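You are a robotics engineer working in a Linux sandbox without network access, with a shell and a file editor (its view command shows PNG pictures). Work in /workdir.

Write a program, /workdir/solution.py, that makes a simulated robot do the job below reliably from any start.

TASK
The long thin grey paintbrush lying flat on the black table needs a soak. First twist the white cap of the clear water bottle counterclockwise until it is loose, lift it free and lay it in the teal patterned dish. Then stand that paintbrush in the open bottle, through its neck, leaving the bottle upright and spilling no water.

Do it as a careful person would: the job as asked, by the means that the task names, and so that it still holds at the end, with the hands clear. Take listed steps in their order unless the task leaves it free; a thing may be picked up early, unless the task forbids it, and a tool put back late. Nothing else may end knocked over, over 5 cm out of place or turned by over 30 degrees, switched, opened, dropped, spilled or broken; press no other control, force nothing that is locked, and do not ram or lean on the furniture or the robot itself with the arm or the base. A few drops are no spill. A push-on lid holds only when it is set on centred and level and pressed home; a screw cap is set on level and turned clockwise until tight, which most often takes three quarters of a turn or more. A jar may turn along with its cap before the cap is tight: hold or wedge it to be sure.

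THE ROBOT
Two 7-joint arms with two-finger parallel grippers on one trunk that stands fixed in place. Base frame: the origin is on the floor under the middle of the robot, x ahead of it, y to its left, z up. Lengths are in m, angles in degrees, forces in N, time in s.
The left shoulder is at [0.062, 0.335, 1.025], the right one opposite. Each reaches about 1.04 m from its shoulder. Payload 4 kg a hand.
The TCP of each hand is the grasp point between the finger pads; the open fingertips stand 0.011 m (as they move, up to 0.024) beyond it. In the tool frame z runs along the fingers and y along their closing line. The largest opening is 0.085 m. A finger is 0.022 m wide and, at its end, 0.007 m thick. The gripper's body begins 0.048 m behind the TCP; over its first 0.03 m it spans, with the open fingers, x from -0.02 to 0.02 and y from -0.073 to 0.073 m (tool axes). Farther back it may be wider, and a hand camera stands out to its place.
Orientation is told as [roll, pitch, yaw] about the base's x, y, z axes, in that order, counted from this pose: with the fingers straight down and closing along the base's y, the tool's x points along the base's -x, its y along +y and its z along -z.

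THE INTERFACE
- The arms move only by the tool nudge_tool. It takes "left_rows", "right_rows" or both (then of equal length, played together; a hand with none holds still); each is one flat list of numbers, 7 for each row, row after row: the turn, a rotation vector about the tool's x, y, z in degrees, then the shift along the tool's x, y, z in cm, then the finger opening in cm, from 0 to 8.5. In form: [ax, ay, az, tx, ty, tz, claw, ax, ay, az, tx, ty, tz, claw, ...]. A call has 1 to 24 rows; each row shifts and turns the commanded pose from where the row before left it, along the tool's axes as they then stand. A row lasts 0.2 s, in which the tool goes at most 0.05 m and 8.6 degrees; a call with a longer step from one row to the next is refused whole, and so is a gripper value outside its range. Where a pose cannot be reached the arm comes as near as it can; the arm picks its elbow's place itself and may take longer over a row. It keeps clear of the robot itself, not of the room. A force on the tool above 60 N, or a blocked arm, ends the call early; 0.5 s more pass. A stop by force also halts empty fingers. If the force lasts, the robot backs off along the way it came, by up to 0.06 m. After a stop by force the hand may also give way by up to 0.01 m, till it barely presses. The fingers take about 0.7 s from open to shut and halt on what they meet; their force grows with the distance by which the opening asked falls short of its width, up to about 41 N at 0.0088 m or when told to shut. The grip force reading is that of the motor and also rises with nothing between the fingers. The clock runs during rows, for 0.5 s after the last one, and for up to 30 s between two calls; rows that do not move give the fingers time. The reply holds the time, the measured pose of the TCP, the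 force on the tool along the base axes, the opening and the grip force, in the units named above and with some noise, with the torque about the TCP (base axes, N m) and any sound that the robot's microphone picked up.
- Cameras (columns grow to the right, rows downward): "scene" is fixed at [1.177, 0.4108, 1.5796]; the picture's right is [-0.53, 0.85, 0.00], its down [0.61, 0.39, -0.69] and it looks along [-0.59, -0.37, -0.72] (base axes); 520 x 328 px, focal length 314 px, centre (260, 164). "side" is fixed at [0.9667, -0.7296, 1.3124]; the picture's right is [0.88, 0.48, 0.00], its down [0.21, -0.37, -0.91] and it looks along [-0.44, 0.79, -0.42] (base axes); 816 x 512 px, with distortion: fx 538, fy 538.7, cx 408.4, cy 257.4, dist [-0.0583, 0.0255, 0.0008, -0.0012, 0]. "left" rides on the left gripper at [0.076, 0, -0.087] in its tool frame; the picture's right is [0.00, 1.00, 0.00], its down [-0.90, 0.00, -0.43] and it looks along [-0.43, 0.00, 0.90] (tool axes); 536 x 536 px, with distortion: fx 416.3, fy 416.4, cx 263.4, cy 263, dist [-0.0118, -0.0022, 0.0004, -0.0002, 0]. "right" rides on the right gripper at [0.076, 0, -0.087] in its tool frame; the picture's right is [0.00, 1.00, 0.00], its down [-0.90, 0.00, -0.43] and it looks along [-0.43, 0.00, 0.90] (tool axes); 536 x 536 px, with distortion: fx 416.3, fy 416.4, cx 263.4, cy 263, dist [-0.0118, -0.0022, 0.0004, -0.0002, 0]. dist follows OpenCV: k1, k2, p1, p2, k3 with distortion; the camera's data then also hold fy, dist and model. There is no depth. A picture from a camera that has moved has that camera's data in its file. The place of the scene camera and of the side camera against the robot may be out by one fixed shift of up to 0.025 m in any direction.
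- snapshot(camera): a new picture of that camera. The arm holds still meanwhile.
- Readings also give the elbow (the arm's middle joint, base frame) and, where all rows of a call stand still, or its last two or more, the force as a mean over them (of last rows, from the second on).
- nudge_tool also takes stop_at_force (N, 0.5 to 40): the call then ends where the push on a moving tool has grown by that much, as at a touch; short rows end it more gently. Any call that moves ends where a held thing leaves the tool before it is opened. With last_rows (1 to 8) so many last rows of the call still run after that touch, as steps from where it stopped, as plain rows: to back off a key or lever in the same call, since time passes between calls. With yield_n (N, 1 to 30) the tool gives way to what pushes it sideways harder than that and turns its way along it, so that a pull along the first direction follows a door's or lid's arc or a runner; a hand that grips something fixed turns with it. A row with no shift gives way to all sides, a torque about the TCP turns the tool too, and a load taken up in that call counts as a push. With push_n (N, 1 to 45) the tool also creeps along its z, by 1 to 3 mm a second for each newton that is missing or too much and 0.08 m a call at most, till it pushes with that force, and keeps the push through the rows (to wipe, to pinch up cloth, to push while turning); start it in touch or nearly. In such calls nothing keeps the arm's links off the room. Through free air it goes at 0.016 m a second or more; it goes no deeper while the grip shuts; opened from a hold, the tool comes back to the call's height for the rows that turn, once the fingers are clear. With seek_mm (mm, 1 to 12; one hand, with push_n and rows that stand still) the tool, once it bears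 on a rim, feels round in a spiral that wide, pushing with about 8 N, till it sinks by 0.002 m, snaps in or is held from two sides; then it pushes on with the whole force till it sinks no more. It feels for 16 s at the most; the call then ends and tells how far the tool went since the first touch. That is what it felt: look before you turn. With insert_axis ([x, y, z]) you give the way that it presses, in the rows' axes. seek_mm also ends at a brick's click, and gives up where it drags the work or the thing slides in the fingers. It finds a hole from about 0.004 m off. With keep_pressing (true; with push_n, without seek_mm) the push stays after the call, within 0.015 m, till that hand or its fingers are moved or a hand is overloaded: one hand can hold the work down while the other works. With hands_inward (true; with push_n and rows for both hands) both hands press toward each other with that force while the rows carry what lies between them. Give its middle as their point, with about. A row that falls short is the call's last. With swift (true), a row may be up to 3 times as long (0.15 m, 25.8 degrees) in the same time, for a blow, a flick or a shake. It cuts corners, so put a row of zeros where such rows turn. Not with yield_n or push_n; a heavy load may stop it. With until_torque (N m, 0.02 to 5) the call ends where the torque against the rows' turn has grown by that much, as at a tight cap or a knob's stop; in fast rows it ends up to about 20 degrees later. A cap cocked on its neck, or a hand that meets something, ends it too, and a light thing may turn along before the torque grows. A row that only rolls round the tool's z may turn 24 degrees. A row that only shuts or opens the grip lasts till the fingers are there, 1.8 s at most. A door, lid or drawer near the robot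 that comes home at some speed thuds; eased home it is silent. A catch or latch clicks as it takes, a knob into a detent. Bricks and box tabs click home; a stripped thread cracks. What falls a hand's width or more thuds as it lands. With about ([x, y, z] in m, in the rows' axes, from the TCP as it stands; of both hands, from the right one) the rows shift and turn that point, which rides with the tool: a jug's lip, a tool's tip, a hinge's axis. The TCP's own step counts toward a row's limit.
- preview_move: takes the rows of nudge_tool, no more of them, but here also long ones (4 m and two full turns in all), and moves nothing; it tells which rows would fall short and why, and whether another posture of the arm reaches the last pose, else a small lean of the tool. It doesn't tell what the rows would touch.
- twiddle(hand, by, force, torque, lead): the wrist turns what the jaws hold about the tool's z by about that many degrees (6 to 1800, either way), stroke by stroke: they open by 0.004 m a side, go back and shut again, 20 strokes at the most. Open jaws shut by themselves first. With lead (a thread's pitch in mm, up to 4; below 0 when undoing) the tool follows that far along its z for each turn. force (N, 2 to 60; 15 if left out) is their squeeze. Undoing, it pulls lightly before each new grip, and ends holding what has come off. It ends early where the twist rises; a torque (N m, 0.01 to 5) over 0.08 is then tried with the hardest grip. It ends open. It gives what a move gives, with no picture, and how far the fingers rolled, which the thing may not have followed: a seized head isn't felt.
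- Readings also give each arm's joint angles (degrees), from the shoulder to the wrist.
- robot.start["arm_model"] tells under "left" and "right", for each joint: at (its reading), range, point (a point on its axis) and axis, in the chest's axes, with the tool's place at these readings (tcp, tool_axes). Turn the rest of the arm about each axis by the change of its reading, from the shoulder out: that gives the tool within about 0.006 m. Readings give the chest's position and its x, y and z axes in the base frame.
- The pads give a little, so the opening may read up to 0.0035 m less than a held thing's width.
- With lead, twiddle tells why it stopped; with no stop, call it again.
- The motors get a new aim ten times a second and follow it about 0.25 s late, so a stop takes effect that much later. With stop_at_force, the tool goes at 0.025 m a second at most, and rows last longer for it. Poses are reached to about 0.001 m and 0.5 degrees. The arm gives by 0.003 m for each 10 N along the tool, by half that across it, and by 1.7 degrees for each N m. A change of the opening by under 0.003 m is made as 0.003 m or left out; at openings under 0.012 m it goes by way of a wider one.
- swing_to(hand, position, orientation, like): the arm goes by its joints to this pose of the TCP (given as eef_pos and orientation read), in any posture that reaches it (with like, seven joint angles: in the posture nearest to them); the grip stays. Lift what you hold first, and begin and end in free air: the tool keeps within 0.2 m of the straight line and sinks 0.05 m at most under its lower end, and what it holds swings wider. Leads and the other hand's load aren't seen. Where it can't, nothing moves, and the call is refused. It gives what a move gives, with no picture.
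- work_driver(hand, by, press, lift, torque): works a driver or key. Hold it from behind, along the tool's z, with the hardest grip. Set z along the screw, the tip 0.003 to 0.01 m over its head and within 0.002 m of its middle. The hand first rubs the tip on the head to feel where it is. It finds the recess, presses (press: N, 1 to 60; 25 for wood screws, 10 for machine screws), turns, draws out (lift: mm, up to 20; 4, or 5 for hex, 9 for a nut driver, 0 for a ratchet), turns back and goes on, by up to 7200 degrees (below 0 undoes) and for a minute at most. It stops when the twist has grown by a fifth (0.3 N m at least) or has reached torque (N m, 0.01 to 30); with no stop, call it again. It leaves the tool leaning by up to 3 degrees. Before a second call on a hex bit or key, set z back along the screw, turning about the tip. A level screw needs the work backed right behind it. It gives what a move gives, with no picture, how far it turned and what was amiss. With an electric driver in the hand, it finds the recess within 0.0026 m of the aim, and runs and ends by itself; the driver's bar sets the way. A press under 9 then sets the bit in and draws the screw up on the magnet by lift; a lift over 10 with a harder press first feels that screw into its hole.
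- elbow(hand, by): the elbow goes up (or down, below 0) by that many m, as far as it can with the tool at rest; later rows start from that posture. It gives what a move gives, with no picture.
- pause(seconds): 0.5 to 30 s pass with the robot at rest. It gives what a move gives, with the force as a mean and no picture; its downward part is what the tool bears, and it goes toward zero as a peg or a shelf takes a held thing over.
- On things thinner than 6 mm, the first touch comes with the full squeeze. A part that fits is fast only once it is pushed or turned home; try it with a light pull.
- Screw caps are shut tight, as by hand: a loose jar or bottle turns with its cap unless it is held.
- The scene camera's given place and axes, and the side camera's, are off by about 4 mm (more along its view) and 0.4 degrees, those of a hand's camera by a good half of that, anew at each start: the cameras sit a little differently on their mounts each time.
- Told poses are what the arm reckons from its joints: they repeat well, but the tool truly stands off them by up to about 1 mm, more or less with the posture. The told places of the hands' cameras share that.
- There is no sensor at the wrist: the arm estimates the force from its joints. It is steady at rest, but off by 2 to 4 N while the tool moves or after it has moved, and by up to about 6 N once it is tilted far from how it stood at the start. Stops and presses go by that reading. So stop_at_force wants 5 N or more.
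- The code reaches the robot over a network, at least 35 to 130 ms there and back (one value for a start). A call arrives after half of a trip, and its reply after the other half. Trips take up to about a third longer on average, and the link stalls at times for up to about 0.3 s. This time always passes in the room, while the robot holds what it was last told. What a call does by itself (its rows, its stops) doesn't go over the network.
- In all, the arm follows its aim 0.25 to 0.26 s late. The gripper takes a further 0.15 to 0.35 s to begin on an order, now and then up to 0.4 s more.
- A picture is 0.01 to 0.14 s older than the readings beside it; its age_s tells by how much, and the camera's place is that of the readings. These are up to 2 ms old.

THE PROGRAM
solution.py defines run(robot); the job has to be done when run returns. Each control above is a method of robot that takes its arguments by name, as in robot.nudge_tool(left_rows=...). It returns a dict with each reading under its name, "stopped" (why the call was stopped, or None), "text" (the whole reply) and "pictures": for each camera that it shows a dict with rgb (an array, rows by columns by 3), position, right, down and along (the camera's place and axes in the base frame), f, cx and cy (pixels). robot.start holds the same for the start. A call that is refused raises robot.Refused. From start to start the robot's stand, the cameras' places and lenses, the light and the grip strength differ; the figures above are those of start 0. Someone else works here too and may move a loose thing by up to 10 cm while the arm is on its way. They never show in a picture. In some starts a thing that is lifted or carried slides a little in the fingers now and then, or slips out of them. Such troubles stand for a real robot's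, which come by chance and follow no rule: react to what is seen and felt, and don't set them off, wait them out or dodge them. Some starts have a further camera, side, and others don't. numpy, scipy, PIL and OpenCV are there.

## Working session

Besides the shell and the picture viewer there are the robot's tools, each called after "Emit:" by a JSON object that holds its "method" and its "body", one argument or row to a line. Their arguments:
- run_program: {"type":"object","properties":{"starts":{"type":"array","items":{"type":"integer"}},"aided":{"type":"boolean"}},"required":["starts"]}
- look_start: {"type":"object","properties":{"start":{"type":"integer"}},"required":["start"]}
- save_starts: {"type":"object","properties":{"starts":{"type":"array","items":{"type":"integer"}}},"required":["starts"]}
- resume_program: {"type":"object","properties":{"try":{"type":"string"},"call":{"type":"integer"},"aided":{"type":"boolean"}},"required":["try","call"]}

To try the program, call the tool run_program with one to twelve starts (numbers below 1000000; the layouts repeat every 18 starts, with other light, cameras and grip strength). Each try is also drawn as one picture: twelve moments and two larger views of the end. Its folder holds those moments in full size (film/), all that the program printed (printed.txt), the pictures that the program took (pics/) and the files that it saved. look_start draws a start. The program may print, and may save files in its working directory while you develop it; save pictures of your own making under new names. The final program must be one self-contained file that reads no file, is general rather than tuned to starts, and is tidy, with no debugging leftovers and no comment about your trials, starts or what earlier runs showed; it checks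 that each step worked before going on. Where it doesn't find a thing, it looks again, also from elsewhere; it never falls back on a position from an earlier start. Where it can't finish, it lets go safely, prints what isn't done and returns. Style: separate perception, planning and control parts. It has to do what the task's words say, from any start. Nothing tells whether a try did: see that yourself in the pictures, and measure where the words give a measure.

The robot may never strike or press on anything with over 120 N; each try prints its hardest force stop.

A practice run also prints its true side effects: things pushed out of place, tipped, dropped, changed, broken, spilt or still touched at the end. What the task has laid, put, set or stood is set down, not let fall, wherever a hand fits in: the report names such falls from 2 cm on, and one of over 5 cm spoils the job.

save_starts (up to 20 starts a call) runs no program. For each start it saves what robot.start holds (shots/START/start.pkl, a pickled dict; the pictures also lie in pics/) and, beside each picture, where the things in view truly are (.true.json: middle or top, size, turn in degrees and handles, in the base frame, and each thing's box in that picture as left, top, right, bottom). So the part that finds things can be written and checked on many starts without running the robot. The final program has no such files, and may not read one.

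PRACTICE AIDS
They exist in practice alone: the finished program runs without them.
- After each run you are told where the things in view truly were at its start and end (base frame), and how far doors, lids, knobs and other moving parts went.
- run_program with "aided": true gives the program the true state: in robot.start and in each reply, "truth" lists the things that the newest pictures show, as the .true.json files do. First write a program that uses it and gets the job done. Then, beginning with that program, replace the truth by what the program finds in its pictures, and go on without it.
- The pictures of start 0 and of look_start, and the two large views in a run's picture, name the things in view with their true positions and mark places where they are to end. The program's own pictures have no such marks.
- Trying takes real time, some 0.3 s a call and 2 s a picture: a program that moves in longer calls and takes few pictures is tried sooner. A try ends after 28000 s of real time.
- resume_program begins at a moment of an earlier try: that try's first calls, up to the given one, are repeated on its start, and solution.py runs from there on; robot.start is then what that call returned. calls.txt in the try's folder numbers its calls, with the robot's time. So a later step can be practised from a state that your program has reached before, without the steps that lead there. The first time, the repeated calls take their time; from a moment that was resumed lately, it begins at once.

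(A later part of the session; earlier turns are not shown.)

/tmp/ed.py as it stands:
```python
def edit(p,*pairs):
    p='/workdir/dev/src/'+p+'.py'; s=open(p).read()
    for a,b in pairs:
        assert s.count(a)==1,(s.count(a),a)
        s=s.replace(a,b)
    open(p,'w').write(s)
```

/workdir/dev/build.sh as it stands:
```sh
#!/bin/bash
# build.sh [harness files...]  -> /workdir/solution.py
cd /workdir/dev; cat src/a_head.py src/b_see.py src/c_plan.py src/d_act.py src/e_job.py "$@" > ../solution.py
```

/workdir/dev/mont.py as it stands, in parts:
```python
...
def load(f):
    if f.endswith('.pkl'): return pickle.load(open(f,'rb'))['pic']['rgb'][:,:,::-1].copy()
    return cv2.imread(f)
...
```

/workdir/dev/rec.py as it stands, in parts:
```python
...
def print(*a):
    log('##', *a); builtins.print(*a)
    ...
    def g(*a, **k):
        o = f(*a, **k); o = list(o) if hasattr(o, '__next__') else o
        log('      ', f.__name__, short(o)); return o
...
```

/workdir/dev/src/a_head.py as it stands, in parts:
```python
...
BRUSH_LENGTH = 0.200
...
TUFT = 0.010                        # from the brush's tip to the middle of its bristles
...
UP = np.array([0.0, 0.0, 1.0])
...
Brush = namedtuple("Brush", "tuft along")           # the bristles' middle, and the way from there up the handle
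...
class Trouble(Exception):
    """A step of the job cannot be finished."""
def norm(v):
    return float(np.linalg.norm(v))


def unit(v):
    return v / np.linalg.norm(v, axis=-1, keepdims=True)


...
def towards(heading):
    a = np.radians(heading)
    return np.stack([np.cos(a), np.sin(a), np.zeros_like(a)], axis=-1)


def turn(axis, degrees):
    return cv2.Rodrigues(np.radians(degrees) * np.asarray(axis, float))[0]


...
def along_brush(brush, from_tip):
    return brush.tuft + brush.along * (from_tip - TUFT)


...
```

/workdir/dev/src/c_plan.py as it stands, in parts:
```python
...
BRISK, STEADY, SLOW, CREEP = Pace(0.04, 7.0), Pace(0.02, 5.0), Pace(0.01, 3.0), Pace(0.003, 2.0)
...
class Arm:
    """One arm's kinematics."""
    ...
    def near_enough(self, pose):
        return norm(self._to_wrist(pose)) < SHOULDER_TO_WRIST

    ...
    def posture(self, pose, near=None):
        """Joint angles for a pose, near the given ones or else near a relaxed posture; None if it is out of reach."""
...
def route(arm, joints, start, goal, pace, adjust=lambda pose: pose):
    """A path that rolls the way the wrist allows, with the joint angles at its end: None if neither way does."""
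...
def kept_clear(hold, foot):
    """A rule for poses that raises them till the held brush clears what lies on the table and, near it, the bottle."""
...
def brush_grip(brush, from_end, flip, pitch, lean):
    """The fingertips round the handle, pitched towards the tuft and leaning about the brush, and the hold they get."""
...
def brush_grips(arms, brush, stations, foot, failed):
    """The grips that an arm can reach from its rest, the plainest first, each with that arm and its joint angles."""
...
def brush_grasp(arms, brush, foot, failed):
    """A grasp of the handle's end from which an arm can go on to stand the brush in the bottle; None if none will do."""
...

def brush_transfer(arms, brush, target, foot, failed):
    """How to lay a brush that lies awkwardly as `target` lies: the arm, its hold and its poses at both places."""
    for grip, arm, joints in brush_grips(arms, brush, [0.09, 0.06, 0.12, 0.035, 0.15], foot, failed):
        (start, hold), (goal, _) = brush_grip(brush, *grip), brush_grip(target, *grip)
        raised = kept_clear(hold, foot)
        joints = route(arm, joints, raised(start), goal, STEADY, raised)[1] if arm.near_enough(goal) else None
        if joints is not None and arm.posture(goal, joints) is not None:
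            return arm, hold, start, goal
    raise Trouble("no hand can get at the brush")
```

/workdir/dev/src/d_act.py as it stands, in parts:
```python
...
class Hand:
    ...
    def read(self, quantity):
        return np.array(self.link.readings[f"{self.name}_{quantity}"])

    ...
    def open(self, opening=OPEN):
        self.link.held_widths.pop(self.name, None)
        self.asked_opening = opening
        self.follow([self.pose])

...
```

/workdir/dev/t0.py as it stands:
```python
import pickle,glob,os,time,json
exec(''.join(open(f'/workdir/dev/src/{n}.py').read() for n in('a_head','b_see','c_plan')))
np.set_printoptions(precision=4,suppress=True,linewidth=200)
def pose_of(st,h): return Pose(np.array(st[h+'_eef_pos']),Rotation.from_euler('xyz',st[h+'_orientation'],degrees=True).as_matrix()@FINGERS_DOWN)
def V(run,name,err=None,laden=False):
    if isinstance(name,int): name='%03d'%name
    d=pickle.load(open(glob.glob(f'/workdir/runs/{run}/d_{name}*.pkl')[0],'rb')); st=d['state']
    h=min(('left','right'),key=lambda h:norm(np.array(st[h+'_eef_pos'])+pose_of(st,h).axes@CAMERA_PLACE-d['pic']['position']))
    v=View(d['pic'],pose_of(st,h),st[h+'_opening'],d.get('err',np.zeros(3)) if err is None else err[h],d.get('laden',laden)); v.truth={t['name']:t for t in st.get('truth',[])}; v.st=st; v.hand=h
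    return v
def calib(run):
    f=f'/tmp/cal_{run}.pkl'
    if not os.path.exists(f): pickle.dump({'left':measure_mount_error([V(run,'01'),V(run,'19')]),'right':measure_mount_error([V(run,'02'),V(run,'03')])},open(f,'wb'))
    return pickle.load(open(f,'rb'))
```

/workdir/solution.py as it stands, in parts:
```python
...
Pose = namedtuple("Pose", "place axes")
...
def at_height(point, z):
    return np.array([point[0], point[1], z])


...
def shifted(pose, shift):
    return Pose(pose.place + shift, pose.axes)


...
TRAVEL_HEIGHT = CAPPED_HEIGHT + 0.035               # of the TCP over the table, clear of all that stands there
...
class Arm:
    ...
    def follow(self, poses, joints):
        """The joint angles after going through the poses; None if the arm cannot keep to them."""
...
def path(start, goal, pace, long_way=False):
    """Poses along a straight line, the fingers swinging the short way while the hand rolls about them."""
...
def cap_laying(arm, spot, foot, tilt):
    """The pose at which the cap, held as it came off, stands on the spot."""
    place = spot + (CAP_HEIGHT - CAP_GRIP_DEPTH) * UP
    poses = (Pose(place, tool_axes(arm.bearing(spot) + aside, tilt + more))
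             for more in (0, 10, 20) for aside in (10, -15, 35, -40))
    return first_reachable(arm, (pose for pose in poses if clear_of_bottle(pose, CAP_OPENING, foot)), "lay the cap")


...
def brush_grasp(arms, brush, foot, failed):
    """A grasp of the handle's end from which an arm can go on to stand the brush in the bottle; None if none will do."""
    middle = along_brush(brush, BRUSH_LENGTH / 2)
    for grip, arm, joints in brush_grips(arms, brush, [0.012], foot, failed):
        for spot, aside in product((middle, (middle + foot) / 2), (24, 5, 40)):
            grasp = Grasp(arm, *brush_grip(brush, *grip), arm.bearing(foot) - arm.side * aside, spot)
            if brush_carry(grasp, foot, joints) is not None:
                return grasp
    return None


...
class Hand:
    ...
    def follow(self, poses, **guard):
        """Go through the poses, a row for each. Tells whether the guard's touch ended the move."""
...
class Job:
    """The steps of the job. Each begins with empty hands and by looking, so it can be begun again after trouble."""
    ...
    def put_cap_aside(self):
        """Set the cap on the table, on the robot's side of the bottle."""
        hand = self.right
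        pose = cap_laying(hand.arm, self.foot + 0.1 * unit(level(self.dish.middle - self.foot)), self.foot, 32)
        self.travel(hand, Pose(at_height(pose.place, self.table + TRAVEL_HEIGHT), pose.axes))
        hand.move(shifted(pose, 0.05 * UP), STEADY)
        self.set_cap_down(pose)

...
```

```bash
cd /workdir/dev; ls /workdir/runs | tail -20; ls /workdir/shots | head -3; cat > t6.py <<'EOF'
exec(open('/workdir/dev/t0.py').read())
st=pickle.load(open('/workdir/shots/26/start.pkl','rb'))
arms=(Arm('left',st),Arm('right',st))
foot=np.array([0.72,-0.14,0.74])
def B(end,tuft):
    e=np.array(list(end)+[0.7455])[:3]; t=np.array(list(tuft)+[0.7455])[:3]
    return Brush(t,unit(e-t))
cases=[B((0.855,-0.172),(0.735,-0.025)),B((0.824,-0.089,0.74),(0.732,0.074,0.771)),B((0.802,-0.18),(0.705,-0.016))]
if __name__=='__main__':
  for b in cases:
    print('brush',b)
    for stn in (0.012,0.035,0.06,0.09,0.12,0.15,0.17):
        t=time.time(); g=list(brush_grips(arms,b,[stn],foot,[]))
        print(stn,len(g),[(a.name,gr[1:]) for gr,a,j in g[:4]],round(time.time()-t,1))
EOF
python3 t6.py; python3 - <<'EOF'
import json,glob
for s in (0,1,2):
    f=glob.glob(f'/workdir/shots/{s+18}/pics/*scene*.true.json')[0]
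    d=json.load(open(f)); 
    for t in (d if isinstance(d,list) else d.get('things',d)): print(s,t)
EOF
```

```text
013_start17
013_start18
013_start19
013_start20
013_start21
013_start22
013_start23
013_start24
019_start25
019_start26
019_start27
019_start28
019_start29
019_start30
019_start31
019_start32
019_start33
019_start34
019_start35
019_start36
0
1
10
brush Brush(tuft=array([ 0.735 , -0.025 ,  0.7455]), along=array([ 0.6324, -0.7747,  0.    ]))
0.012 0 [] 0.0
0.035 0 [] 0.0
0.06 0 [] 0.0
0.09 2 [('left', [1, -40, -15]), ('left', [-1, -40, -15])] 0.1
0.12 18 [('left', [1, -30, -5]), ('left', [1, -40, 0]), ('left', [-1, -30, -5]), ('right', [1, -40, 5])] 0.3
0.15 44 [('left', [1, -20, 0]), ('left', [-1, -20, 0]), ('right', [1, -20, 5]), ('left', [1, -20, 5])] 0.7
0.17 54 [('left', [1, -20, 0]), ('left', [-1, -20, 0]), ('right', [1, -20, 5]), ('left', [1, -20, 5])] 1.0
brush Brush(tuft=array([0.732, 0.074, 0.771]), along=array([ 0.4849, -0.8592, -0.1634]))
0.012 10 [('left', [1, -40, 5]), ('left', [-1, -40, 5]), ('left', [1, -40, 10]), ('left', [-1, -40, 10])] 0.1
0.035 14 [('left', [1, -40, 0]), ('left', [-1, -40, 0]), ('left', [1, -40, 5]), ('left', [-1, -40, 5])] 0.2
0.06 20 [('left', [1, -30, 5]), ('left', [1, -40, 0]), ('left', [-1, -30, 5]), ('left', [-1, -40, 0])] 0.3
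0.09 32 [('left', [1, -30, 0]), ('left', [-1, -30, 0]), ('left', [1, -30, 5]), ('left', [1, -40, 0])] 0.4
0.12 38 [('left', [1, -20, 5]), ('left', [1, -30, 0]), ('left', [-1, -20, 5]), ('left', [-1, -30, 0])] 0.5
0.15 42 [('left', [1, -20, 5]), ('left', [1, -30, 0]), ('left', [-1, -20, 5]), ('left', [-1, -30, 0])] 0.7
0.17 44 [('left', [1, -20, 0]), ('left', [-1, -20, 0]), ('left', [1, -20, 5]), ('left', [1, -30, 0])] 0.8
brush Brush(tuft=array([ 0.705 , -0.016 ,  0.7455]), along=array([ 0.5091, -0.8607,  0.    ]))
0.012 0 [] 0.1
0.035 0 [] 0.0
0.06 0 [] 0.0
0.09 0 [] 0.0
0.12 17 [('left', [1, -20, -5]), ('left', [1, -30, 0]), ('left', [1, -30, -5]), ('left', [1, -40, 0])] 0.3
0.15 45 [('right', [1, -10, 5]), ('left', [1, -10, 5]), ('left', [1, -20, 0]), ('right', [1, -20, 5])] 1.0
0.17 55 [('left', [1, -10, 0]), ('right', [1, -10, 5]), ('left', [1, -10, 5]), ('left', [1, -20, 0])] 1.2
0 {'name': 'water bottle', 'centre': [0.77, -0.09, 0.832], 'size': [0.075, 0.073, 0.185], 'yaw': -90.0, 'tilt': 0, 'foot_top_z': [0.74, 0.925], 'box': [194, 136, 220, 178]}
0 {'name': 'grey paintbrush', 'centre': [0.74, 0.37, 0.746], 'size': [0.2, 0.012, 0.012], 'yaw': 0.0, 'tilt': 1, 'foot_top_z': [0.738, 0.754], 'box': [183, 294, 257, 305]}
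1 {'name': 'water bottle', 'centre': [0.77, -0.14, 0.832], 'size': [0.075, 0.073, 0.185], 'yaw': -90.0, 'tilt': 0, 'foot_top_z': [0.74, 0.925], 'box': [304, 203, 338, 251]}
1 {'name': 'grey paintbrush', 'centre': [0.74, 0.32, 0.746], 'size': [0.2, 0.012, 0.012], 'yaw': 0.0, 'tilt': 1, 'foot_top_z': [0.738, 0.754], 'box': [327, 120, 382, 139]}
2 {'name': 'water bottle', 'centre': [0.72, -0.14, 0.832], 'size': [0.075, 0.073, 0.185], 'yaw': -90.0, 'tilt': 0, 'foot_top_z': [0.74, 0.925], 'box': [175, 191, 210, 246]}
2 {'name': 'grey paintbrush', 'centre': [0.69, 0.32, 0.746], 'size': [0.2, 0.012, 0.012], 'yaw': 0.0, 'tilt': 1, 'foot_top_z': [0.738, 0.754], 'box': [374, 230, 380, 299]}
2 {'name': 'bottle cap', 'centre': [0.72, -0.142, 0.934], 'size': [0.035, 0.032, 0.039], 'yaw': -90.0, 'tilt': 0, 'foot_top_z': [0.914, 0.953], 'box': [178, 175, 195, 196]}
```

```bash
cd /workdir/dev; python3 - <<'EOF'
exec(open('/tmp/ed.py').read())
s=open('/workdir/dev/src/c_plan.py').read()
old=s[s.index('def brush_transfer('):]
new='''def brush_transfer(arms, brush, home, foot, failed):
    """How to take a brush that lies awkwardly to where `home` lies, turned there if need be, so that it can be grasped:
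    the arm, its hold and its poses at both places."""
    grips = list(brush_grips(arms, brush, [0.09, 0.06, 0.12, 0.035, 0.15, 0.165], foot, failed))
    for angle in (0, 180, 45, -45, 135, -135, 90, -90):
        along = turn(UP, angle) @ home.along
        target = Brush(home.tuft + (home.along - along) * (BRUSH_LENGTH / 2 - TUFT), along)
        for grip, arm, joints in grips if brush_grasp(arms, target, foot, []) else []:
            (start, hold), (goal, _) = brush_grip(brush, *grip), brush_grip(target, *grip)
            raised = kept_clear(hold, foot)
            joints = route(arm, joints, raised(start), goal, STEADY, raised)[1] if arm.near_enough(goal) else None
            if joints is not None and arm.posture(goal, joints) is not None:
                return arm, hold, start, goal
    raise Trouble("no hand can get at the brush")

'''
edit('c_plan',(old,new))
EOF
grep -h "lies" /workdir/runs/019_start25/printed.txt | head -3
cat > t7.py <<'EOF'
exec(open('/workdir/dev/t6.py').read().replace("__name__=='__main__'","0"))
home=B((0.59,0.32),(0.78,0.32))
import sys
for home in (home,B((0.79,0.32),(0.60,0.32))):
  print('home',home, brush_grasp(arms,home,foot,[]) is not None)
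  for b in cases:
    t=time.time(); g=brush_grasp(arms,b,foot,[]); t1=time.time()
    try: r=brush_transfer(arms,b,home,foot,[]); r=(r[0].name,r[1].length,r[3].place,r[3].axes[:,2],r[3].axes@r[1].hang)
    except Trouble as e: r=e
    print(g is not None,round(t1-t,1),r,round(time.time()-t1,1))
EOF
python3 t7.py
```

```text
  lies: end [0.641 0.323 0.744] tuft [0.831 0.322 0.744]
  lies: end [0.666 0.357 0.744] tuft [0.855 0.375 0.744]
  lies: end [0.598 0.091 0.744] tuft [0.759 0.192 0.744]
home Brush(tuft=array([0.78  , 0.32  , 0.7455]), along=array([-1.,  0.,  0.])) True
False 0.0 ('left', 0.05000000000000002, array([0.6388, 0.32  , 0.7663]), array([ 0.342 , -0.    , -0.9397]), array([-1.,  0.,  0.])) 2.2
True 0.1 ('left', 0.11000000000000001, array([0.6982, 0.32  , 0.7663]), array([ 0.5  , -0.   , -0.866]), array([-1.,  0., -0.])) 3.2
False 0.1 ('left', 0.05000000000000002, array([0.6396, 0.3183, 0.7654]), array([ 0.1736,  0.0858, -0.9811]), array([-1.,  0., -0.])) 2.6
home Brush(tuft=array([0.6   , 0.32  , 0.7455]), along=array([1., 0., 0.])) True
False 0.0 ('left', 0.05000000000000002, array([0.6388, 0.32  , 0.7663]), array([ 0.342 ,  0.    , -0.9397]), array([-1., -0.,  0.])) 2.1
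True 0.1 ('left', 0.11000000000000001, array([0.6982, 0.32  , 0.7663]), array([ 0.5  ,  0.   , -0.866]), array([-1., -0., -0.])) 3.2
False 0.1 ('left', 0.05000000000000002, array([0.6396, 0.3183, 0.7654]), array([ 0.1736,  0.0858, -0.9811]), array([-1.,  0., -0.])) 2.7
```

```bash
cd /workdir/dev; nproc; cat > t8.py <<'EOF'
import os; os.environ['OMP_NUM_THREADS']='1'
exec(open('/workdir/dev/t6.py').read().replace("__name__=='__main__'","0"))
from multiprocessing import Pool
home=B((0.59,0.32),(0.78,0.32))
def job(a):
    x,y,h=a
    al=towards(h); b=Brush(np.array([x,y,0.7455])-al*0.09,al)
    pts=np.array([along_brush(b,s) for s in np.linspace(0,0.2,21)])
    if np.linalg.norm((pts-foot)[:,:2],axis=1).min()<0.043: return '.',0
    t=time.time()
    if brush_grasp(arms,b,foot,[]): return 'g',time.time()-t
    try: brush_transfer(arms,b,home,foot,[]); return 't',time.time()-t
    except Trouble: return 'X',time.time()-t
xs=(0.65,0.72,0.79,0.86,0.93); ys=(0.5,0.35,0.2,0.05,-0.05,-0.14,-0.25); hs=range(0,360,45)
A=[(x,y,h) for x in xs for y in ys for h in hs]
with Pool(4) as p: R=dict(zip(A,p.map(job,A,1)))
print(ys)
for x in xs: print(x,'  '.join(''.join(R[x,y,h][0] for h in hs) for y in ys))
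print(sorted(round(r[1],1) for r in R.values())[-20:])
EOF
time python3 t8.py
```

```text
2
(0.5, 0.35, 0.2, 0.05, -0.05, -0.14, -0.25)
0.65 gggggggg  gggggggg  gggggggg  gggggggg  ggg.ggg.  .tgg.ggt  g.ggg.gg
0.72 gggggggg  gggggggg  gggggggg  gggggggg  gg.ggg.t  ........  gg.ggg.g
0.79 gggggggg  gggggggg  gggggggg  gggggggg  g.ggg.tg  .XgX.Xgg  ggt.ggg.
0.86 ggtggggg  gggggggg  ggggggtg  gtggggXg  tXXggXgt  .gXg.ggt  gggggggg
0.93 ttXgggXt  ttXgggXt  ttXgggXt  ttXgggXt  ttXgggXt  XtXgXgXt  ttXgggXX
[2.3, 2.5, 2.6, 2.6, 2.7, 2.7, 2.7, 2.9, 3.2, 3.8, 4.1, 4.4, 5.1, 5.2, 5.7, 5.8, 8.0, 8.6, 11.4, 13.9]
real	0m51.217s
user	1m40.041s
sys	0m0.133s
```

```bash
cd /workdir/dev; python3 - <<'EOF'
exec(open('/tmp/ed.py').read())
edit('c_plan',('''    middle = along_brush(brush, BRUSH_LENGTH / 2)
    for grip, arm, joints in brush_grips(arms, brush, [0.012], foot, failed):
        for spot, aside in product((middle, (middle + foot) / 2), (24, 5, 40)):
''','''    middle = along_brush(brush, BRUSH_LENGTH / 2)
    well_in = np.array([foot[0] + 0.03, *middle[1:]])       # farther from the table's front edge than the bottle
    for grip, arm, joints in brush_grips(arms, brush, [0.012], foot, failed):
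        for spot, aside in product((well_in, middle, (middle + foot) / 2), (24, 5, 40)):
'''))
edit('e_job',('''"""Set the cap on the table, on the robot's side of the bottle."""''','''"""Set the cap on the table beside the bottle, towards the dish."""'''))
EOF
cat > h_mix.py <<'EOF'

# ---- harness: troubles on purpose
H = {'mode': None}
def once(name):
    if name in H: return False
    H[name] = 1; return True
_lb = Job.locate_bottle
def locate_bottle(self):
    r = _lb(self)
    if H['mode'] is None:
        H['rng'] = np.random.default_rng(int(abs(self.foot[0]) * 1e9) % 100000); H['mode'] = 1
    if once('bottle'):
        d = towards(H['rng'].uniform(0, 360)) * H['rng'].uniform(0.02, 0.1); print('SHIFT bottle', d.round(3)); self.foot = self.foot + d
    return r
Job.locate_bottle = locate_bottle
_cc = Job.carry_cap_to_dish
def carry_cap_to_dish(self):
    hand = self.right
    if once('cap'):
        pose = cap_laying(hand.arm, self.dish.middle, self.foot, 32)
        poses = path(hand.pose, Pose(at_height(pose.place, self.table + TRAVEL_HEIGHT), pose.axes), STEADY)
        poses += path(poses[-1], shifted(pose, 0.03 * UP), STEADY)
        k = int(H['rng'].uniform(0.0, 0.9) * len(poses)); hand.follow(poses[:k])
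        print('DROP cap at', k, 'of', len(poses), hand.pose.place.round(3)); hand.open(0.04); hand.follow([hand.pose] * 4)
        raise Trouble('dropped on purpose')
    if once('dish'):
        d = towards(H['rng'].uniform(0, 360)) * H['rng'].uniform(0.02, 0.1); print('SHIFT dish', d.round(3)); self.dish = self.dish._replace(middle=self.dish.middle + d)
    return _cc(self)
Job.carry_cap_to_dish = carry_cap_to_dish
_bg = brush_grasp
def brush_grasp(arms, brush, foot, failed):
    if once('tidy'): return None
    return _bg(arms[1:], brush, foot, failed) or _bg(arms, brush, foot, failed)
_tidy = Job.tidy_brush
def tidy_brush(self, b):
    if once('far'):
        along = towards(H['rng'].uniform(-60, 60) + 180)
        b0 = self.first_brush; self.first_brush = Brush(at_height(self.foot + [0.0, 0.17, 0], b.tuft[2]) - 0.09 * along, along)
        print('TIDY to', self.first_brush)
        try: return _tidy(self, b)
        finally: self.first_brush = b0
    print('  tidy'); return _tidy(self, b)
Job.tidy_brush = tidy_brush
_loc = Job.locate_brush
def locate_brush(self):
    b = _loc(self); print('  lies: end', along_brush(b, 0.2).round(3), 'tuft', b.tuft.round(3)); return b
Job.locate_brush = locate_brush
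EOF
./build.sh; python3 -c "import ast;ast.parse(open('/workdir/solution.py').read())"; wc -l /workdir/solution.py; awk 'length>120' /workdir/solution.py
```

```text
1394 /workdir/solution.py
Hold = namedtuple("Hold", "point hang length")      # in the tool frame: the brush's gripped point, way and length to the tip
                        ((half + 0.001, 0.012, 0.013), (half + 0.008, -0.02, 0.019), (half / 2 + 0.028, -0.055, 0.024))])
    """A grasp of the handle's end from which an arm can go on to stand the brush in the bottle; None if none will do."""
        """With the right camera over the bottle: take the cap's exact place, and make sure it has not gone elsewhere."""
```

Emit:
{"method": "run_program", "body": {
  "starts": [1000,1001,1002,1003,1004,1005]
}}

```text
start 1000: the program ran to its end; ended at 239 s after 113 calls; force stops 0; side effects: none; picture: runs/020_start1000/film.png
truly, at the start (base frame, m): water bottle middle [0.77, -0.14, 0.832], turned -90.0 degrees; grey paintbrush middle [0.74, 0.32, 0.746], turned 0.0 degrees; bottle cap middle [0.77, -0.142, 0.934], turned -90.0 degrees
truly, at the end (base frame, m): water bottle middle [0.77, -0.142, 0.832], turned -91.0 degrees; grey paintbrush middle [0.771, -0.142, 0.844], turned 115.0 degrees; bottle cap middle [0.753, -0.365, 0.764], turned -111.0 degrees; patterned dish middle [0.752, -0.364, 0.75], turned 166.0 degrees
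Done: the cap lies in the dish and the brush stands in the bottle.

start 1001: the program ran to its end; ended at 224 s after 111 calls; force stops 0; side effects: none; picture: runs/020_start1001/film.png
truly, at the start (base frame, m): water bottle middle [0.72, -0.14, 0.832], turned -90.0 degrees; grey paintbrush middle [0.69, 0.32, 0.746], turned 0.0 degrees
truly, at the end (base frame, m): water bottle middle [0.72, -0.142, 0.832], turned -91.0 degrees; grey paintbrush middle [0.721, -0.142, 0.844], turned 74.0 degrees; bottle cap middle [0.703, -0.366, 0.764], turned -118.0 degrees; patterned dish middle [0.702, -0.364, 0.75], turned 166.0 degrees
Done: the cap lies in the dish and the brush stands in the bottle.

start 1002: the program ran to its end; ended at 224 s after 113 calls; force stops 0; side effects: none; picture: runs/020_start1002/film.png
truly, at the start (base frame, m): water bottle middle [0.77, -0.09, 0.832], turned -90.0 degrees; grey paintbrush middle [0.74, 0.37, 0.746], turned 0.0 degrees; bottle cap middle [0.77, -0.092, 0.934], turned -90.0 degrees
truly, at the end (base frame, m): water bottle middle [0.77, -0.092, 0.832], turned -90.0 degrees; grey paintbrush middle [0.772, -0.093, 0.844], turned 122.0 degrees; bottle cap middle [0.754, -0.315, 0.764], turned -108.0 degrees; patterned dish middle [0.752, -0.314, 0.75], turned 166.0 degrees
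Done: the cap lies in the dish and the brush stands in the bottle.

start 1003: the program ran to its end; ended at 250 s after 136 calls; force stops 0; side effects: none; picture: runs/020_start1003/film.png
truly, at the start (base frame, m): water bottle middle [0.77, -0.14, 0.832], turned -90.0 degrees; grey paintbrush middle [0.74, 0.32, 0.746], turned 0.0 degrees
truly, at the end (base frame, m): water bottle middle [0.772, -0.14, 0.832], turned -90.0 degrees; grey paintbrush middle [0.771, -0.141, 0.844], turned -51.0 degrees; bottle cap middle [0.753, -0.364, 0.764], turned -116.0 degrees; patterned dish middle [0.752, -0.364, 0.75], turned 166.0 degrees
Done: the cap lies in the dish and the brush stands in the bottle.

start 1004: the program ran to its end; ended at 287 s after 147 calls; force stops 0; side effects: none; picture: runs/020_start1004/film.png
truly, at the start (base frame, m): water bottle middle [0.72, -0.14, 0.832], turned -90.0 degrees; grey paintbrush middle [0.69, 0.32, 0.746], turned 0.0 degrees; bottle cap middle [0.72, -0.142, 0.934], turned -90.0 degrees
truly, at the end (base frame, m): water bottle middle [0.721, -0.141, 0.832], turned -91.0 degrees; grey paintbrush middle [0.723, -0.141, 0.844], turned 91.0 degrees; bottle cap middle [0.7, -0.361, 0.764], turned -112.0 degrees; patterned dish middle [0.702, -0.364, 0.75], turned 166.0 degrees
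Trouble: the left hand did not get where it was sent.
Done: the cap lies in the dish and the brush stands in the bottle.

start 1005: the program ran to its end; ended at 230 s after 113 calls; force stops 0; side effects: none; picture: runs/020_start1005/film.png
truly, at the start (base frame, m): water bottle middle [0.77, -0.14, 0.832], turned -90.0 degrees; grey paintbrush middle [0.74, 0.32, 0.746], turned 0.0 degrees; bottle cap middle [0.77, -0.142, 0.934], turned -90.0 degrees
truly, at the end (base frame, m): water bottle middle [0.771, -0.14, 0.832], turned -90.0 degrees; grey paintbrush middle [0.771, -0.142, 0.844], turned -40.0 degrees; bottle cap middle [0.754, -0.366, 0.764], turned -108.0 degrees; patterned dish middle [0.752, -0.364, 0.75], turned 166.0 degrees
Done: the cap lies in the dish and the brush stands in the bottle.
```

```bash
cd /workdir/runs/020_start1004; ls; sed -n '1,400p' calls.txt | cut -c1-150 | sed -n '60,125p'
```

```text
calls.txt
film
film.png
pics
printed.txt
solution.py
60 108.3 s nudge_tool
61 111.5 s nudge_tool
62 112.9 s nudge_tool
63 114.0 s nudge_tool
64 114.1 s snapshot
65 115.1 s nudge_tool
66 116.8 s nudge_tool
67 118.2 s nudge_tool
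68 120.1 s nudge_tool
69 121.6 s nudge_tool
70 122.4 s nudge_tool
71 126.2 s nudge_tool
72 128.9 s nudge_tool
73 129.0 s snapshot
74 131.8 s nudge_tool
75 133.4 s nudge_tool
76 133.4 s snapshot
77 137.2 s nudge_tool
78 137.2 s snapshot
79 138.5 s nudge_tool
80 138.5 s snapshot
81 140.8 s nudge_tool
82 142.5 s nudge_tool
83 145.6 s nudge_tool
84 145.7 s snapshot
85 150.2 s nudge_tool
86 151.6 s nudge_tool
87 157.0 s nudge_tool
88 162.3 s nudge_tool
89 165.3 s nudge_tool
90 166.1 s nudge_tool
91 166.9 s nudge_tool
92 167.6 s nudge_tool
93 173.0 s nudge_tool
94 174.1 s nudge_tool
95 174.9 s nudge_tool
96 180.3 s nudge_tool
97 182.3 s nudge_tool
98 183.0 s nudge_tool
99 183.8 s nudge_tool
100 188.2 s nudge_tool
101 189.4 s nudge_tool
102 192.4 s nudge_tool
103 194.1 s nudge_tool
104 195.7 s nudge_tool
105 199.6 s nudge_tool
106 199.7 s snapshot
107 201.7 s nudge_tool
108 201.7 s snapshot
109 204.6 s nudge_tool
110 204.7 s snapshot
111 206.7 s nudge_tool
112 208.6 s nudge_tool
113 208.6 s snapshot
114 212.8 s nudge_tool
115 212.9 s snapshot
116 214.1 s nudge_tool
117 214.2 s snapshot
118 216.7 s nudge_tool
119 219.0 s nudge_tool
120 221.5 s nudge_tool
121 221.5 s snapshot
122 225.7 s nudge_tool
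123 227.0 s nudge_tool
124 232.4 s nudge_tool
125 237.8 s nudge_tool
```

View /workdir/runs/020_start1004/film.png

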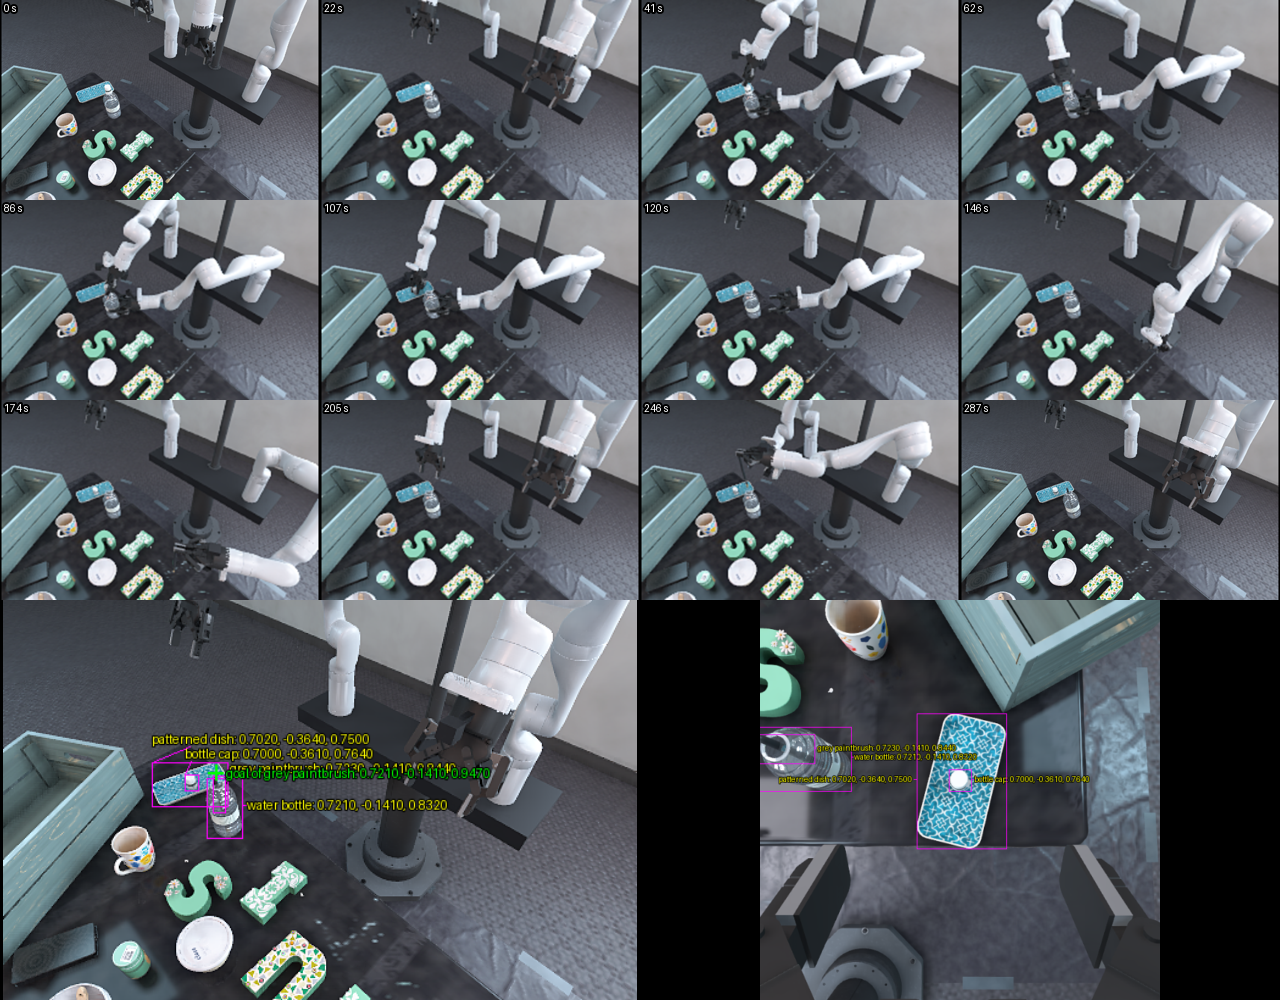

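```bash
cd /workdir/dev; ./build.sh rec.py
```

```text
(no output)
```

Emit:
{"method": "run_program", "body": {
  "starts": [1004]
}}

```text
start 1004: the program ran to its end; ended at 218 s after 111 calls; force stops 0; side effects: none; picture: runs/021_start1004/film.png
truly, at the start (base frame, m): water bottle middle [0.72, -0.14, 0.832], turned -90.0 degrees; grey paintbrush middle [0.69, 0.32, 0.746], turned 0.0 degrees; bottle cap middle [0.72, -0.142, 0.934], turned -90.0 degrees
truly, at the end (base frame, m): water bottle middle [0.721, -0.142, 0.832], turned -91.0 degrees; grey paintbrush middle [0.72, -0.141, 0.844], turned -35.0 degrees; bottle cap middle [0.702, -0.363, 0.764], turned -114.0 degrees; patterned dish middle [0.703, -0.364, 0.75], turned 166.0 degrees
Done: the cap lies in the dish and the brush stands in the bottle.
```

```bash
cd /workdir/runs/021_start1004; grep -n "lift_brush\|insert_brush\|grip_brush\|hover\|brush_grasp" log.txt | cut -c1-260 | head -30
```

```text
100:       brush_grasp (left ([0.6029 0.3214 0.7624] [[ 1.     -0.0052  0.    ] [-0.0052 -1.      0.    ] [ 0.      0.     -1.    ]]) ([0.     0.     0.0185] [ 1. -0.  0.] 0.1880) -59.8729 [0.7505 0.321  0.7439])
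101:81 139 pick_up_brush>hover>travel nudge l 5 [0.6037, 0.3215, 0.9866] 0.0847 F [-0.7, 0.1, -1.3] T [0.18, -0.27, 0.0] q [-11  37 -23  69  14  77 -10] Lz 0.9866 
102:82 142 pick_up_brush>hover nudge l 1 [0.6041, 0.3212, 0.9865] 0.0241 F [-1.0, 0.2, -0.7] T [0.01, -0.27, 0.22] q [-11  37 -23  68  14  77 -10] Lz 0.9865 
103:83 144 pick_up_brush>hover nudge l 9 [0.603, 0.3207, 0.8101] 0.0241 F [0.1, 0.8, 0.3] T [-0.02, -0.04, 0.17] q [-10  48 -20  83  18  52 -14] Lz 0.8101 
106:85 148 pick_up_brush>grip_brush nudge l 18 [0.6017, 0.321, 0.7641] 0.0241 F [0.1, 0.3, 0.7] T [0.27, 0.08, 0.11] q [ -9  52 -18  85  19  47 -16] Lz 0.7641 stopped in row 18 (left hand): the force on the tool changed by as much as was asked; the 
107:86 150 pick_up_brush>grip_brush nudge l 1 [0.6016, 0.3212, 0.7644] 0.0088 F [1.2, 0.2, 1.9] T [0.08, 0.35, -0.06] q [-10  51 -18  86  19  46 -15] Lz 0.7644 
108:87 155 lift_brush nudge l 24 [0.6948, 0.3306, 0.9317] 0.0088 F [-0.4, 0.8, -0.5] T [-0.21, -0.25, -0.18] q [-48  58 -44  82 -33  45 -33] Lz 0.9317 
109:88 160 lift_brush nudge l 24 [0.724, 0.0769, 1.0684] 0.0088 F [-0.5, 0.7, -1.2] T [-0.32, -0.27, -0.23] q [-36  72 -72  92 -78  20 -29] Lz 1.0684 
110:89 163 lift_brush nudge l 11 [0.7116, -0.1264, 1.1343] 0.0088 F [-1.1, 0.6, -0.9] T [-0.23, -0.44, -0.09] q [ -10   60  -62   85 -127   21    2] Lz 1.1343 
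111:90 164 insert_brush>aim_brush>carry_brush nudge l 1 [0.7109, -0.1259, 1.1353] 0.0088 F [-0.6, 1.2, -1.4] T [-0.14, -0.32, -0.09] q [ -10   60  -62   85 -127   20    2] Lz 1.1353 
112:91 167 insert_brush>aim_brush>sight_brush>look_from>travel nudge r 8 [0.623, -0.1785, 0.984] 0.0851 F [-0.2, 0.2, -0.3] T [0.06, -0.02, 0.46] q [-25  51 -47 137   4 -72  35] Lz 1.1358 
113:   pic 21 right insert_brush>aim_brush>sight_brush>look_from
116:93 170 insert_brush>aim_brush>sight_brush>look_from>travel nudge r 8 [0.6873, -0.2409, 0.9852] 0.0851 F [-1.9, 0.4, 0.3] T [0.06, -0.26, 0.08] q [ -48  106 -116   78   49   57   57] Lz 1.136 
117:   pic 22 right insert_brush>aim_brush>sight_brush>look_from
120:95 172 insert_brush nudge l 1 [0.7123, -0.1256, 1.1293] 0.0088 F [1.4, -0.5, 0.2] T [-0.12, 0.03, -0.29] q [ -10   60  -62   85 -127   21    2] Lz 1.1293 
121:96 175 insert_brush nudge l 13 [0.7124, -0.1254, 1.0931] 0.0088 F [1.1, 0.0, 0.4] T [0.07, -0.23, -0.18] q [  -9   63  -60   86 -128   25    5] Lz 1.0931 
122:   pic 23 right insert_brush
125:98 182 insert_brush nudge l 16 [0.7122, -0.1256, 0.9378] 0.0088 F [1.1, 0.6, 0.5] T [0.0, -0.21, -0.42] q [  -7   78  -52   86 -124   36   13] Lz 0.9378 
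126:99 183 insert_brush nudge l 1 [0.7122, -0.1254, 0.9378] 0.0399 F [1.1, 0.6, 0.6] T [-0.02, -0.16, -0.41] q [  -7   78  -52   86 -124   36   13] Lz 0.9378 
127:100 185 insert_brush nudge l 7 [0.7128, -0.1248, 0.9987] 0.0399 F [0.7, 1.0, -0.3] T [-0.09, -0.32, -0.65] q [  -8   72  -55   87 -126   32   10] Lz 0.9987 
```

Emit:
{"method": "resume_program", "body": {
  "try": "020_start1004",
  "call": 89
}}

```text
start 1004: the program ran to its end; ended at 401 s after 193 calls; force stops 0; side effects: brush long was dropped, not set down; picture: runs/022_start1004/film.png
truly, at the start (base frame, m): water bottle middle [0.72, -0.14, 0.832], turned -90.0 degrees; grey paintbrush middle [0.69, 0.32, 0.746], turned 0.0 degrees; bottle cap middle [0.72, -0.142, 0.934], turned -90.0 degrees
truly, at the end (base frame, m): water bottle middle [0.721, -0.141, 0.832], turned -91.0 degrees; grey paintbrush middle [0.658, -0.11, 0.746], turned 35.0 degrees; bottle cap middle [0.7, -0.361, 0.764], turned -112.0 degrees; patterned dish middle [0.702, -0.364, 0.75], turned 166.0 degrees
Trouble: a move was refused (it found no way there; nothing moved).
Trouble: the bottle is not to be found.
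Trouble: the bottle is not to be found.
Trouble: the bottle is not to be found.
Trouble: the bottle is not to be found.
Trouble: the bottle is not to be found.
Trouble: the bottle is not to be found.
Trouble: the bottle is out of reach.
Trouble: the bottle is out of reach.
Trouble: the bottle is out of reach.
Trouble: the bottle is out of reach.
Trouble: the bottle is out of reach.
Trouble: the bottle is out of reach.
Not done: take the cap off and lay it in the dish; stand the brush in the bottle.
```

```bash
cd /workdir; cat > solution.py <<'EOF'
def run(robot):
    s = robot.start
    print({k: s[k] for k in s if k.startswith('left') or k in ('stopped',)})
    print(s['text'][:900])
EOF
python3 - <<'EOF'
import pickle
st=pickle.load(open('/workdir/shots/26/start.pkl','rb')); print(st['arm_model']['left']['range'])
EOF
```

```text
[[-175.0, 175.0], [-126.0, 126.0], [-175.0, 175.0], [2.0, 145.0], [-175.0, 175.0], [-117.0, 117.0], [-175.0, 175.0]]
```

Emit:
{"method": "resume_program", "body": {
  "try": "020_start1004",
  "call": 89
}}

```text
start 1004: the program ran to its end; ended at 165 s after 0 calls; force stops 0; side effects: brush long is still touched; picture: runs/023_start1004/film.png
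truly, at the start (base frame, m): water bottle middle [0.72, -0.14, 0.832], turned -90.0 degrees; grey paintbrush middle [0.69, 0.32, 0.746], turned 0.0 degrees; bottle cap middle [0.72, -0.142, 0.934], turned -90.0 degrees
truly, at the end (base frame, m): water bottle middle [0.721, -0.141, 0.832], turned -91.0 degrees; grey paintbrush middle [0.723, -0.141, 1.045], turned 128.0 degrees; bottle cap middle [0.7, -0.361, 0.764], turned -112.0 degrees; patterned dish middle [0.702, -0.364, 0.75], turned 166.0 degrees; filler crumb middle [0.862, -0.132, 0.741], turned -39.0 degrees; flowered mug middle [0.961, -0.195, 0.791], turned -154.0 degrees; daisy letter middle [0.888, -0.026, 0.758], turned -90.0 degrees; stencilled serif letter middle [0.763, 0.106, 0.755], turned -90.0 degrees
{'stopped': None, 'left_eef_pos': [0.7133, -0.1251, 1.1346], 'left_orientation': [-19.0, -90.0, -41.0], 'left_force': [0.1, 1.1, -0.2], 'left_wrist_torque': [-0.14, -0.21, -0.31], 'left_opening': 0.0088, 'left_grip_force': 42.7, 'left_joint angles': [-10.2, 60.3, -63.2, 84.6, -127.7, 20.1, 3.2], 'left_elbow': [0.4161, 0.403, 1.2379], "left joints allow a turn about the tool's z of": [280.0, -240.0]}
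clock: 165.3
left_eef_pos: [0.7133, -0.1251, 1.1346]
left_orientation: [-19.0, -90.0, -41.0]
left_force: [0.1, 1.1, -0.2]
left_wrist_torque: [-0.14, -0.21, -0.31]
left_opening: 0.0088
left_grip_force: 42.7
left_joint angles: [-10.2, 60.3, -63.2, 84.6, -127.7, 20.1, 3.2]
left_elbow: [0.4161, 0.403, 1.2379]
right_eef_pos: [0.6119, -0.3526, 1.1542]
right_orientation: [-0.1, 29.8, 179.9]
right_force: [-1.5, -0.4, -0.4]
right_wrist_torque: [-0.04, -0.16, 0.27]
right_opening: 0.0851
right_grip_force: 0.0
right_joint angles: [-22.9, 13.3, -25.6, 80.3, 7.0, 57.9, -2.8]
right_elbow: [0.1441, -0.3719, 1.435]
left joints allow a turn about the tool's z of: [280.0, -240.0]
chest position: [0.0001, 0.0, 1.0248]
chest axes: [[1.0, 0.0, 0.0], [0.0, 1.0, 0.0], [0.0, 0.0, 1.0]]
```

Emit:
{"method": "resume_program", "body": {
  "try": "020_start1004",
  "call": 92
}}

```text
start 1004: the program ran to its end; ended at 168 s after 0 calls; force stops 0; side effects: brush long is still touched; picture: runs/024_start1004/film.png
truly, at the start (base frame, m): water bottle middle [0.72, -0.14, 0.832], turned -90.0 degrees; grey paintbrush middle [0.69, 0.32, 0.746], turned 0.0 degrees; bottle cap middle [0.72, -0.142, 0.934], turned -90.0 degrees
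truly, at the end (base frame, m): water bottle middle [0.721, -0.141, 0.832], turned -91.0 degrees; grey paintbrush middle [0.72, -0.141, 1.047], turned 137.0 degrees; bottle cap middle [0.7, -0.361, 0.764], turned -112.0 degrees; patterned dish middle [0.702, -0.364, 0.75], turned 166.0 degrees; filler crumb middle [0.862, -0.132, 0.741], turned -39.0 degrees; flowered mug middle [0.961, -0.195, 0.791], turned -154.0 degrees; daisy letter middle [0.888, -0.026, 0.758], turned -90.0 degrees; stencilled serif letter middle [0.763, 0.106, 0.755], turned -90.0 degrees
{'stopped': None, 'left_eef_pos': [0.7102, -0.1255, 1.1362], 'left_orientation': [-25.8, -89.8, -29.7], 'left_force': [1.4, -0.4, 0.0], 'left_mean force': [1.34, -0.34, 0.04], 'left_wrist_torque': [0.12, -0.08, -0.36], 'left_opening': 0.0088, 'left_grip_force': 42.5, 'left_joint angles': [-5.8, 53.5, -53.1, 88.2, -140.4, 27.5, 6.0], 'left_elbow': [0.393, 0.371, 1.2789]}
clock: 167.8
left_eef_pos: [0.7102, -0.1255, 1.1362]
left_orientation: [-25.8, -89.8, -29.7]
left_force: [1.4, -0.4, 0.0]
left_mean force: [1.34, -0.34, 0.04]
left_wrist_torque: [0.12, -0.08, -0.36]
left_opening: 0.0088
left_grip_force: 42.5
left_joint angles: [-5.8, 53.5, -53.1, 88.2, -140.4, 27.5, 6.0]
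left_elbow: [0.393, 0.371, 1.2789]
right_eef_pos: [0.6121, -0.3528, 1.1543]
right_orientation: [-0.1, 29.8, 179.9]
right_force: [-1.4, -0.3, -0.5]
right_mean force: [-1.33, -0.3, -0.52]
right_wrist_torque: [-0.03, -0.15, 0.26]
right_opening: 0.0851
right_grip_force: 0.0
right_joint angles: [-22.9, 13.3, -25.6, 80.3, 7.0, 57.9, -2.8]
right_elbow: [0.1441, -0.3721, 1.435]
right joints allow a turn about the tool's z of: [180.0, -220.0]
chest position: [0.0001, 0.0, 1.0248]
chest axes: [[1.0, 0.0, 0.0], [0.0, 1.0, 0.0], [0.0, 0.0, 1.0]]
```

Emit:
{"method": "resume_program", "body": {
  "try": "020_start1004",
  "call": 88
}}

```text
start 1004: the program ran to its end; ended at 162 s after 0 calls; force stops 0; side effects: brush long is still touched; picture: runs/025_start1004/film.png
truly, at the start (base frame, m): water bottle middle [0.72, -0.14, 0.832], turned -90.0 degrees; grey paintbrush middle [0.69, 0.32, 0.746], turned 0.0 degrees; bottle cap middle [0.72, -0.142, 0.934], turned -90.0 degrees
truly, at the end (base frame, m): water bottle middle [0.721, -0.141, 0.832], turned -91.0 degrees; grey paintbrush middle [0.735, 0.081, 0.974], turned 128.0 degrees; stencilled serif letter middle [0.763, 0.106, 0.755], turned -90.0 degrees; filler crumb middle [0.719, 0.152, 0.741], turned -90.0 degrees; tub lid middle [0.954, 0.11, 0.789], turned -144.0 degrees; daisy letter middle [0.888, -0.026, 0.758], turned -90.0 degrees; mosaic letter middle [0.868, 0.272, 0.755], turned -90.0 degrees; filler tub middle [0.954, 0.11, 0.765], turned -144.0 degrees; bottle cap middle [0.7, -0.361, 0.764], turned -112.0 degrees; filler crumb middle [0.862, -0.132, 0.741], turned -39.0 degrees; patterned dish middle [0.702, -0.364, 0.75], turned 166.0 degrees; jar lid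 middle [1.078, 0.032, 0.805], turned -97.0 degrees
{'stopped': None, 'left_eef_pos': [0.7262, 0.0971, 1.063], 'left_orientation': [-54.3, -90.0, -5.6], 'left_force': [1.0, -0.1, 0.3], 'left_wrist_torque': [-0.06, -0.26, -0.05], 'left_opening': 0.0088, 'left_grip_force': 42.7, 'left_joint angles': [-38.4, 72.7, -71.2, 91.4, -72.6, 22.1, -33.3], 'left_elbow': [0.3671, 0.586, 1.1559], "left joints allow a turn about the tool's z of": [330.0, -140.0]}
clock: 162.3
left_eef_pos: [0.7262, 0.0971, 1.063]
left_orientation: [-54.3, -90.0, -5.6]
left_force: [1.0, -0.1, 0.3]
left_wrist_torque: [-0.06, -0.26, -0.05]
left_opening: 0.0088
left_grip_force: 42.7
left_joint angles: [-38.4, 72.7, -71.2, 91.4, -72.6, 22.1, -33.3]
left_elbow: [0.3671, 0.586, 1.1559]
right_eef_pos: [0.6119, -0.3526, 1.1542]
right_orientation: [-0.1, 29.8, 179.9]
right_force: [-0.3, -1.0, 0.4]
right_wrist_torque: [0.02, 0.03, 0.3]
right_opening: 0.0851
right_grip_force: 0.0
right_joint angles: [-22.9, 13.3, -25.6, 80.3, 7.0, 57.9, -2.8]
right_elbow: [0.1441, -0.3719, 1.435]
left joints allow a turn about the tool's z of: [330.0, -140.0]
chest position: [0.0001, 0.0, 1.0248]
chest axes: [[1.0, 0.0, 0.0], [0.0, 1.0, 0.0], [0.0, 0.0, 1.0]]
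```

Emit:
{"method": "resume_program", "body": {
  "try": "020_start1004",
  "call": 90
}}

```text
start 1004: the program ran to its end; ended at 165 s after 0 calls; force stops 0; side effects: none; picture: runs/026_start1004/film.png
truly, at the start (base frame, m): water bottle middle [0.72, -0.14, 0.832], turned -90.0 degrees; grey paintbrush middle [0.69, 0.32, 0.746], turned 0.0 degrees; bottle cap middle [0.72, -0.142, 0.934], turned -90.0 degrees
truly, at the end (base frame, m): water bottle middle [0.721, -0.141, 0.832], turned -91.0 degrees; grey paintbrush middle [0.766, -0.088, 0.746], turned 111.0 degrees; stencilled serif letter middle [0.763, 0.106, 0.755], turned -90.0 degrees; bottle cap middle [0.7, -0.361, 0.764], turned -112.0 degrees; daisy letter middle [0.888, -0.026, 0.758], turned -90.0 degrees; tub lid middle [0.954, 0.11, 0.789], turned -144.0 degrees; patterned dish middle [0.702, -0.364, 0.75], turned 166.0 degrees; filler crumb middle [0.862, -0.132, 0.741], turned -39.0 degrees; filler tub middle [0.954, 0.11, 0.765], turned -144.0 degrees
{'stopped': None, 'left_eef_pos': [0.7184, 0.0121, 1.1148], 'left_orientation': [-75.4, -90.0, 15.6], 'left_force': [1.2, 0.9, -1.4], 'left_wrist_torque': [-0.29, -0.24, -0.45], 'left_opening': 0.0, 'left_grip_force': 34.5, 'left_joint angles': [-31.0, 74.5, -83.7, 91.2, -94.6, 6.5, -10.9], 'left_elbow': [0.4001, 0.547, 1.1439], "left joints allow a turn about the tool's z of": [200.0, -250.0]}
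clock: 164.5
left_eef_pos: [0.7184, 0.0121, 1.1148]
left_orientation: [-75.4, -90.0, 15.6]
left_force: [1.2, 0.9, -1.4]
left_wrist_torque: [-0.29, -0.24, -0.45]
left_opening: 0.0
left_grip_force: 34.5
left_joint angles: [-31.0, 74.5, -83.7, 91.2, -94.6, 6.5, -10.9]
left_elbow: [0.4001, 0.547, 1.1439]
right_eef_pos: [0.6119, -0.3526, 1.1542]
right_orientation: [-0.1, 29.8, 179.9]
right_force: [-1.6, -0.8, -0.5]
right_wrist_torque: [0.0, -0.18, 0.29]
right_opening: 0.0851
right_grip_force: 0.0
right_joint angles: [-22.9, 13.3, -25.6, 80.3, 7.0, 57.9, -2.8]
right_elbow: [0.1441, -0.3719, 1.435]
left joints allow a turn about the tool's z of: [200.0, -250.0]
chest position: [0.0001, 0.0, 1.0248]
chest axes: [[1.0, 0.0, 0.0], [0.0, 1.0, 0.0], [0.0, 0.0, 1.0]]
```

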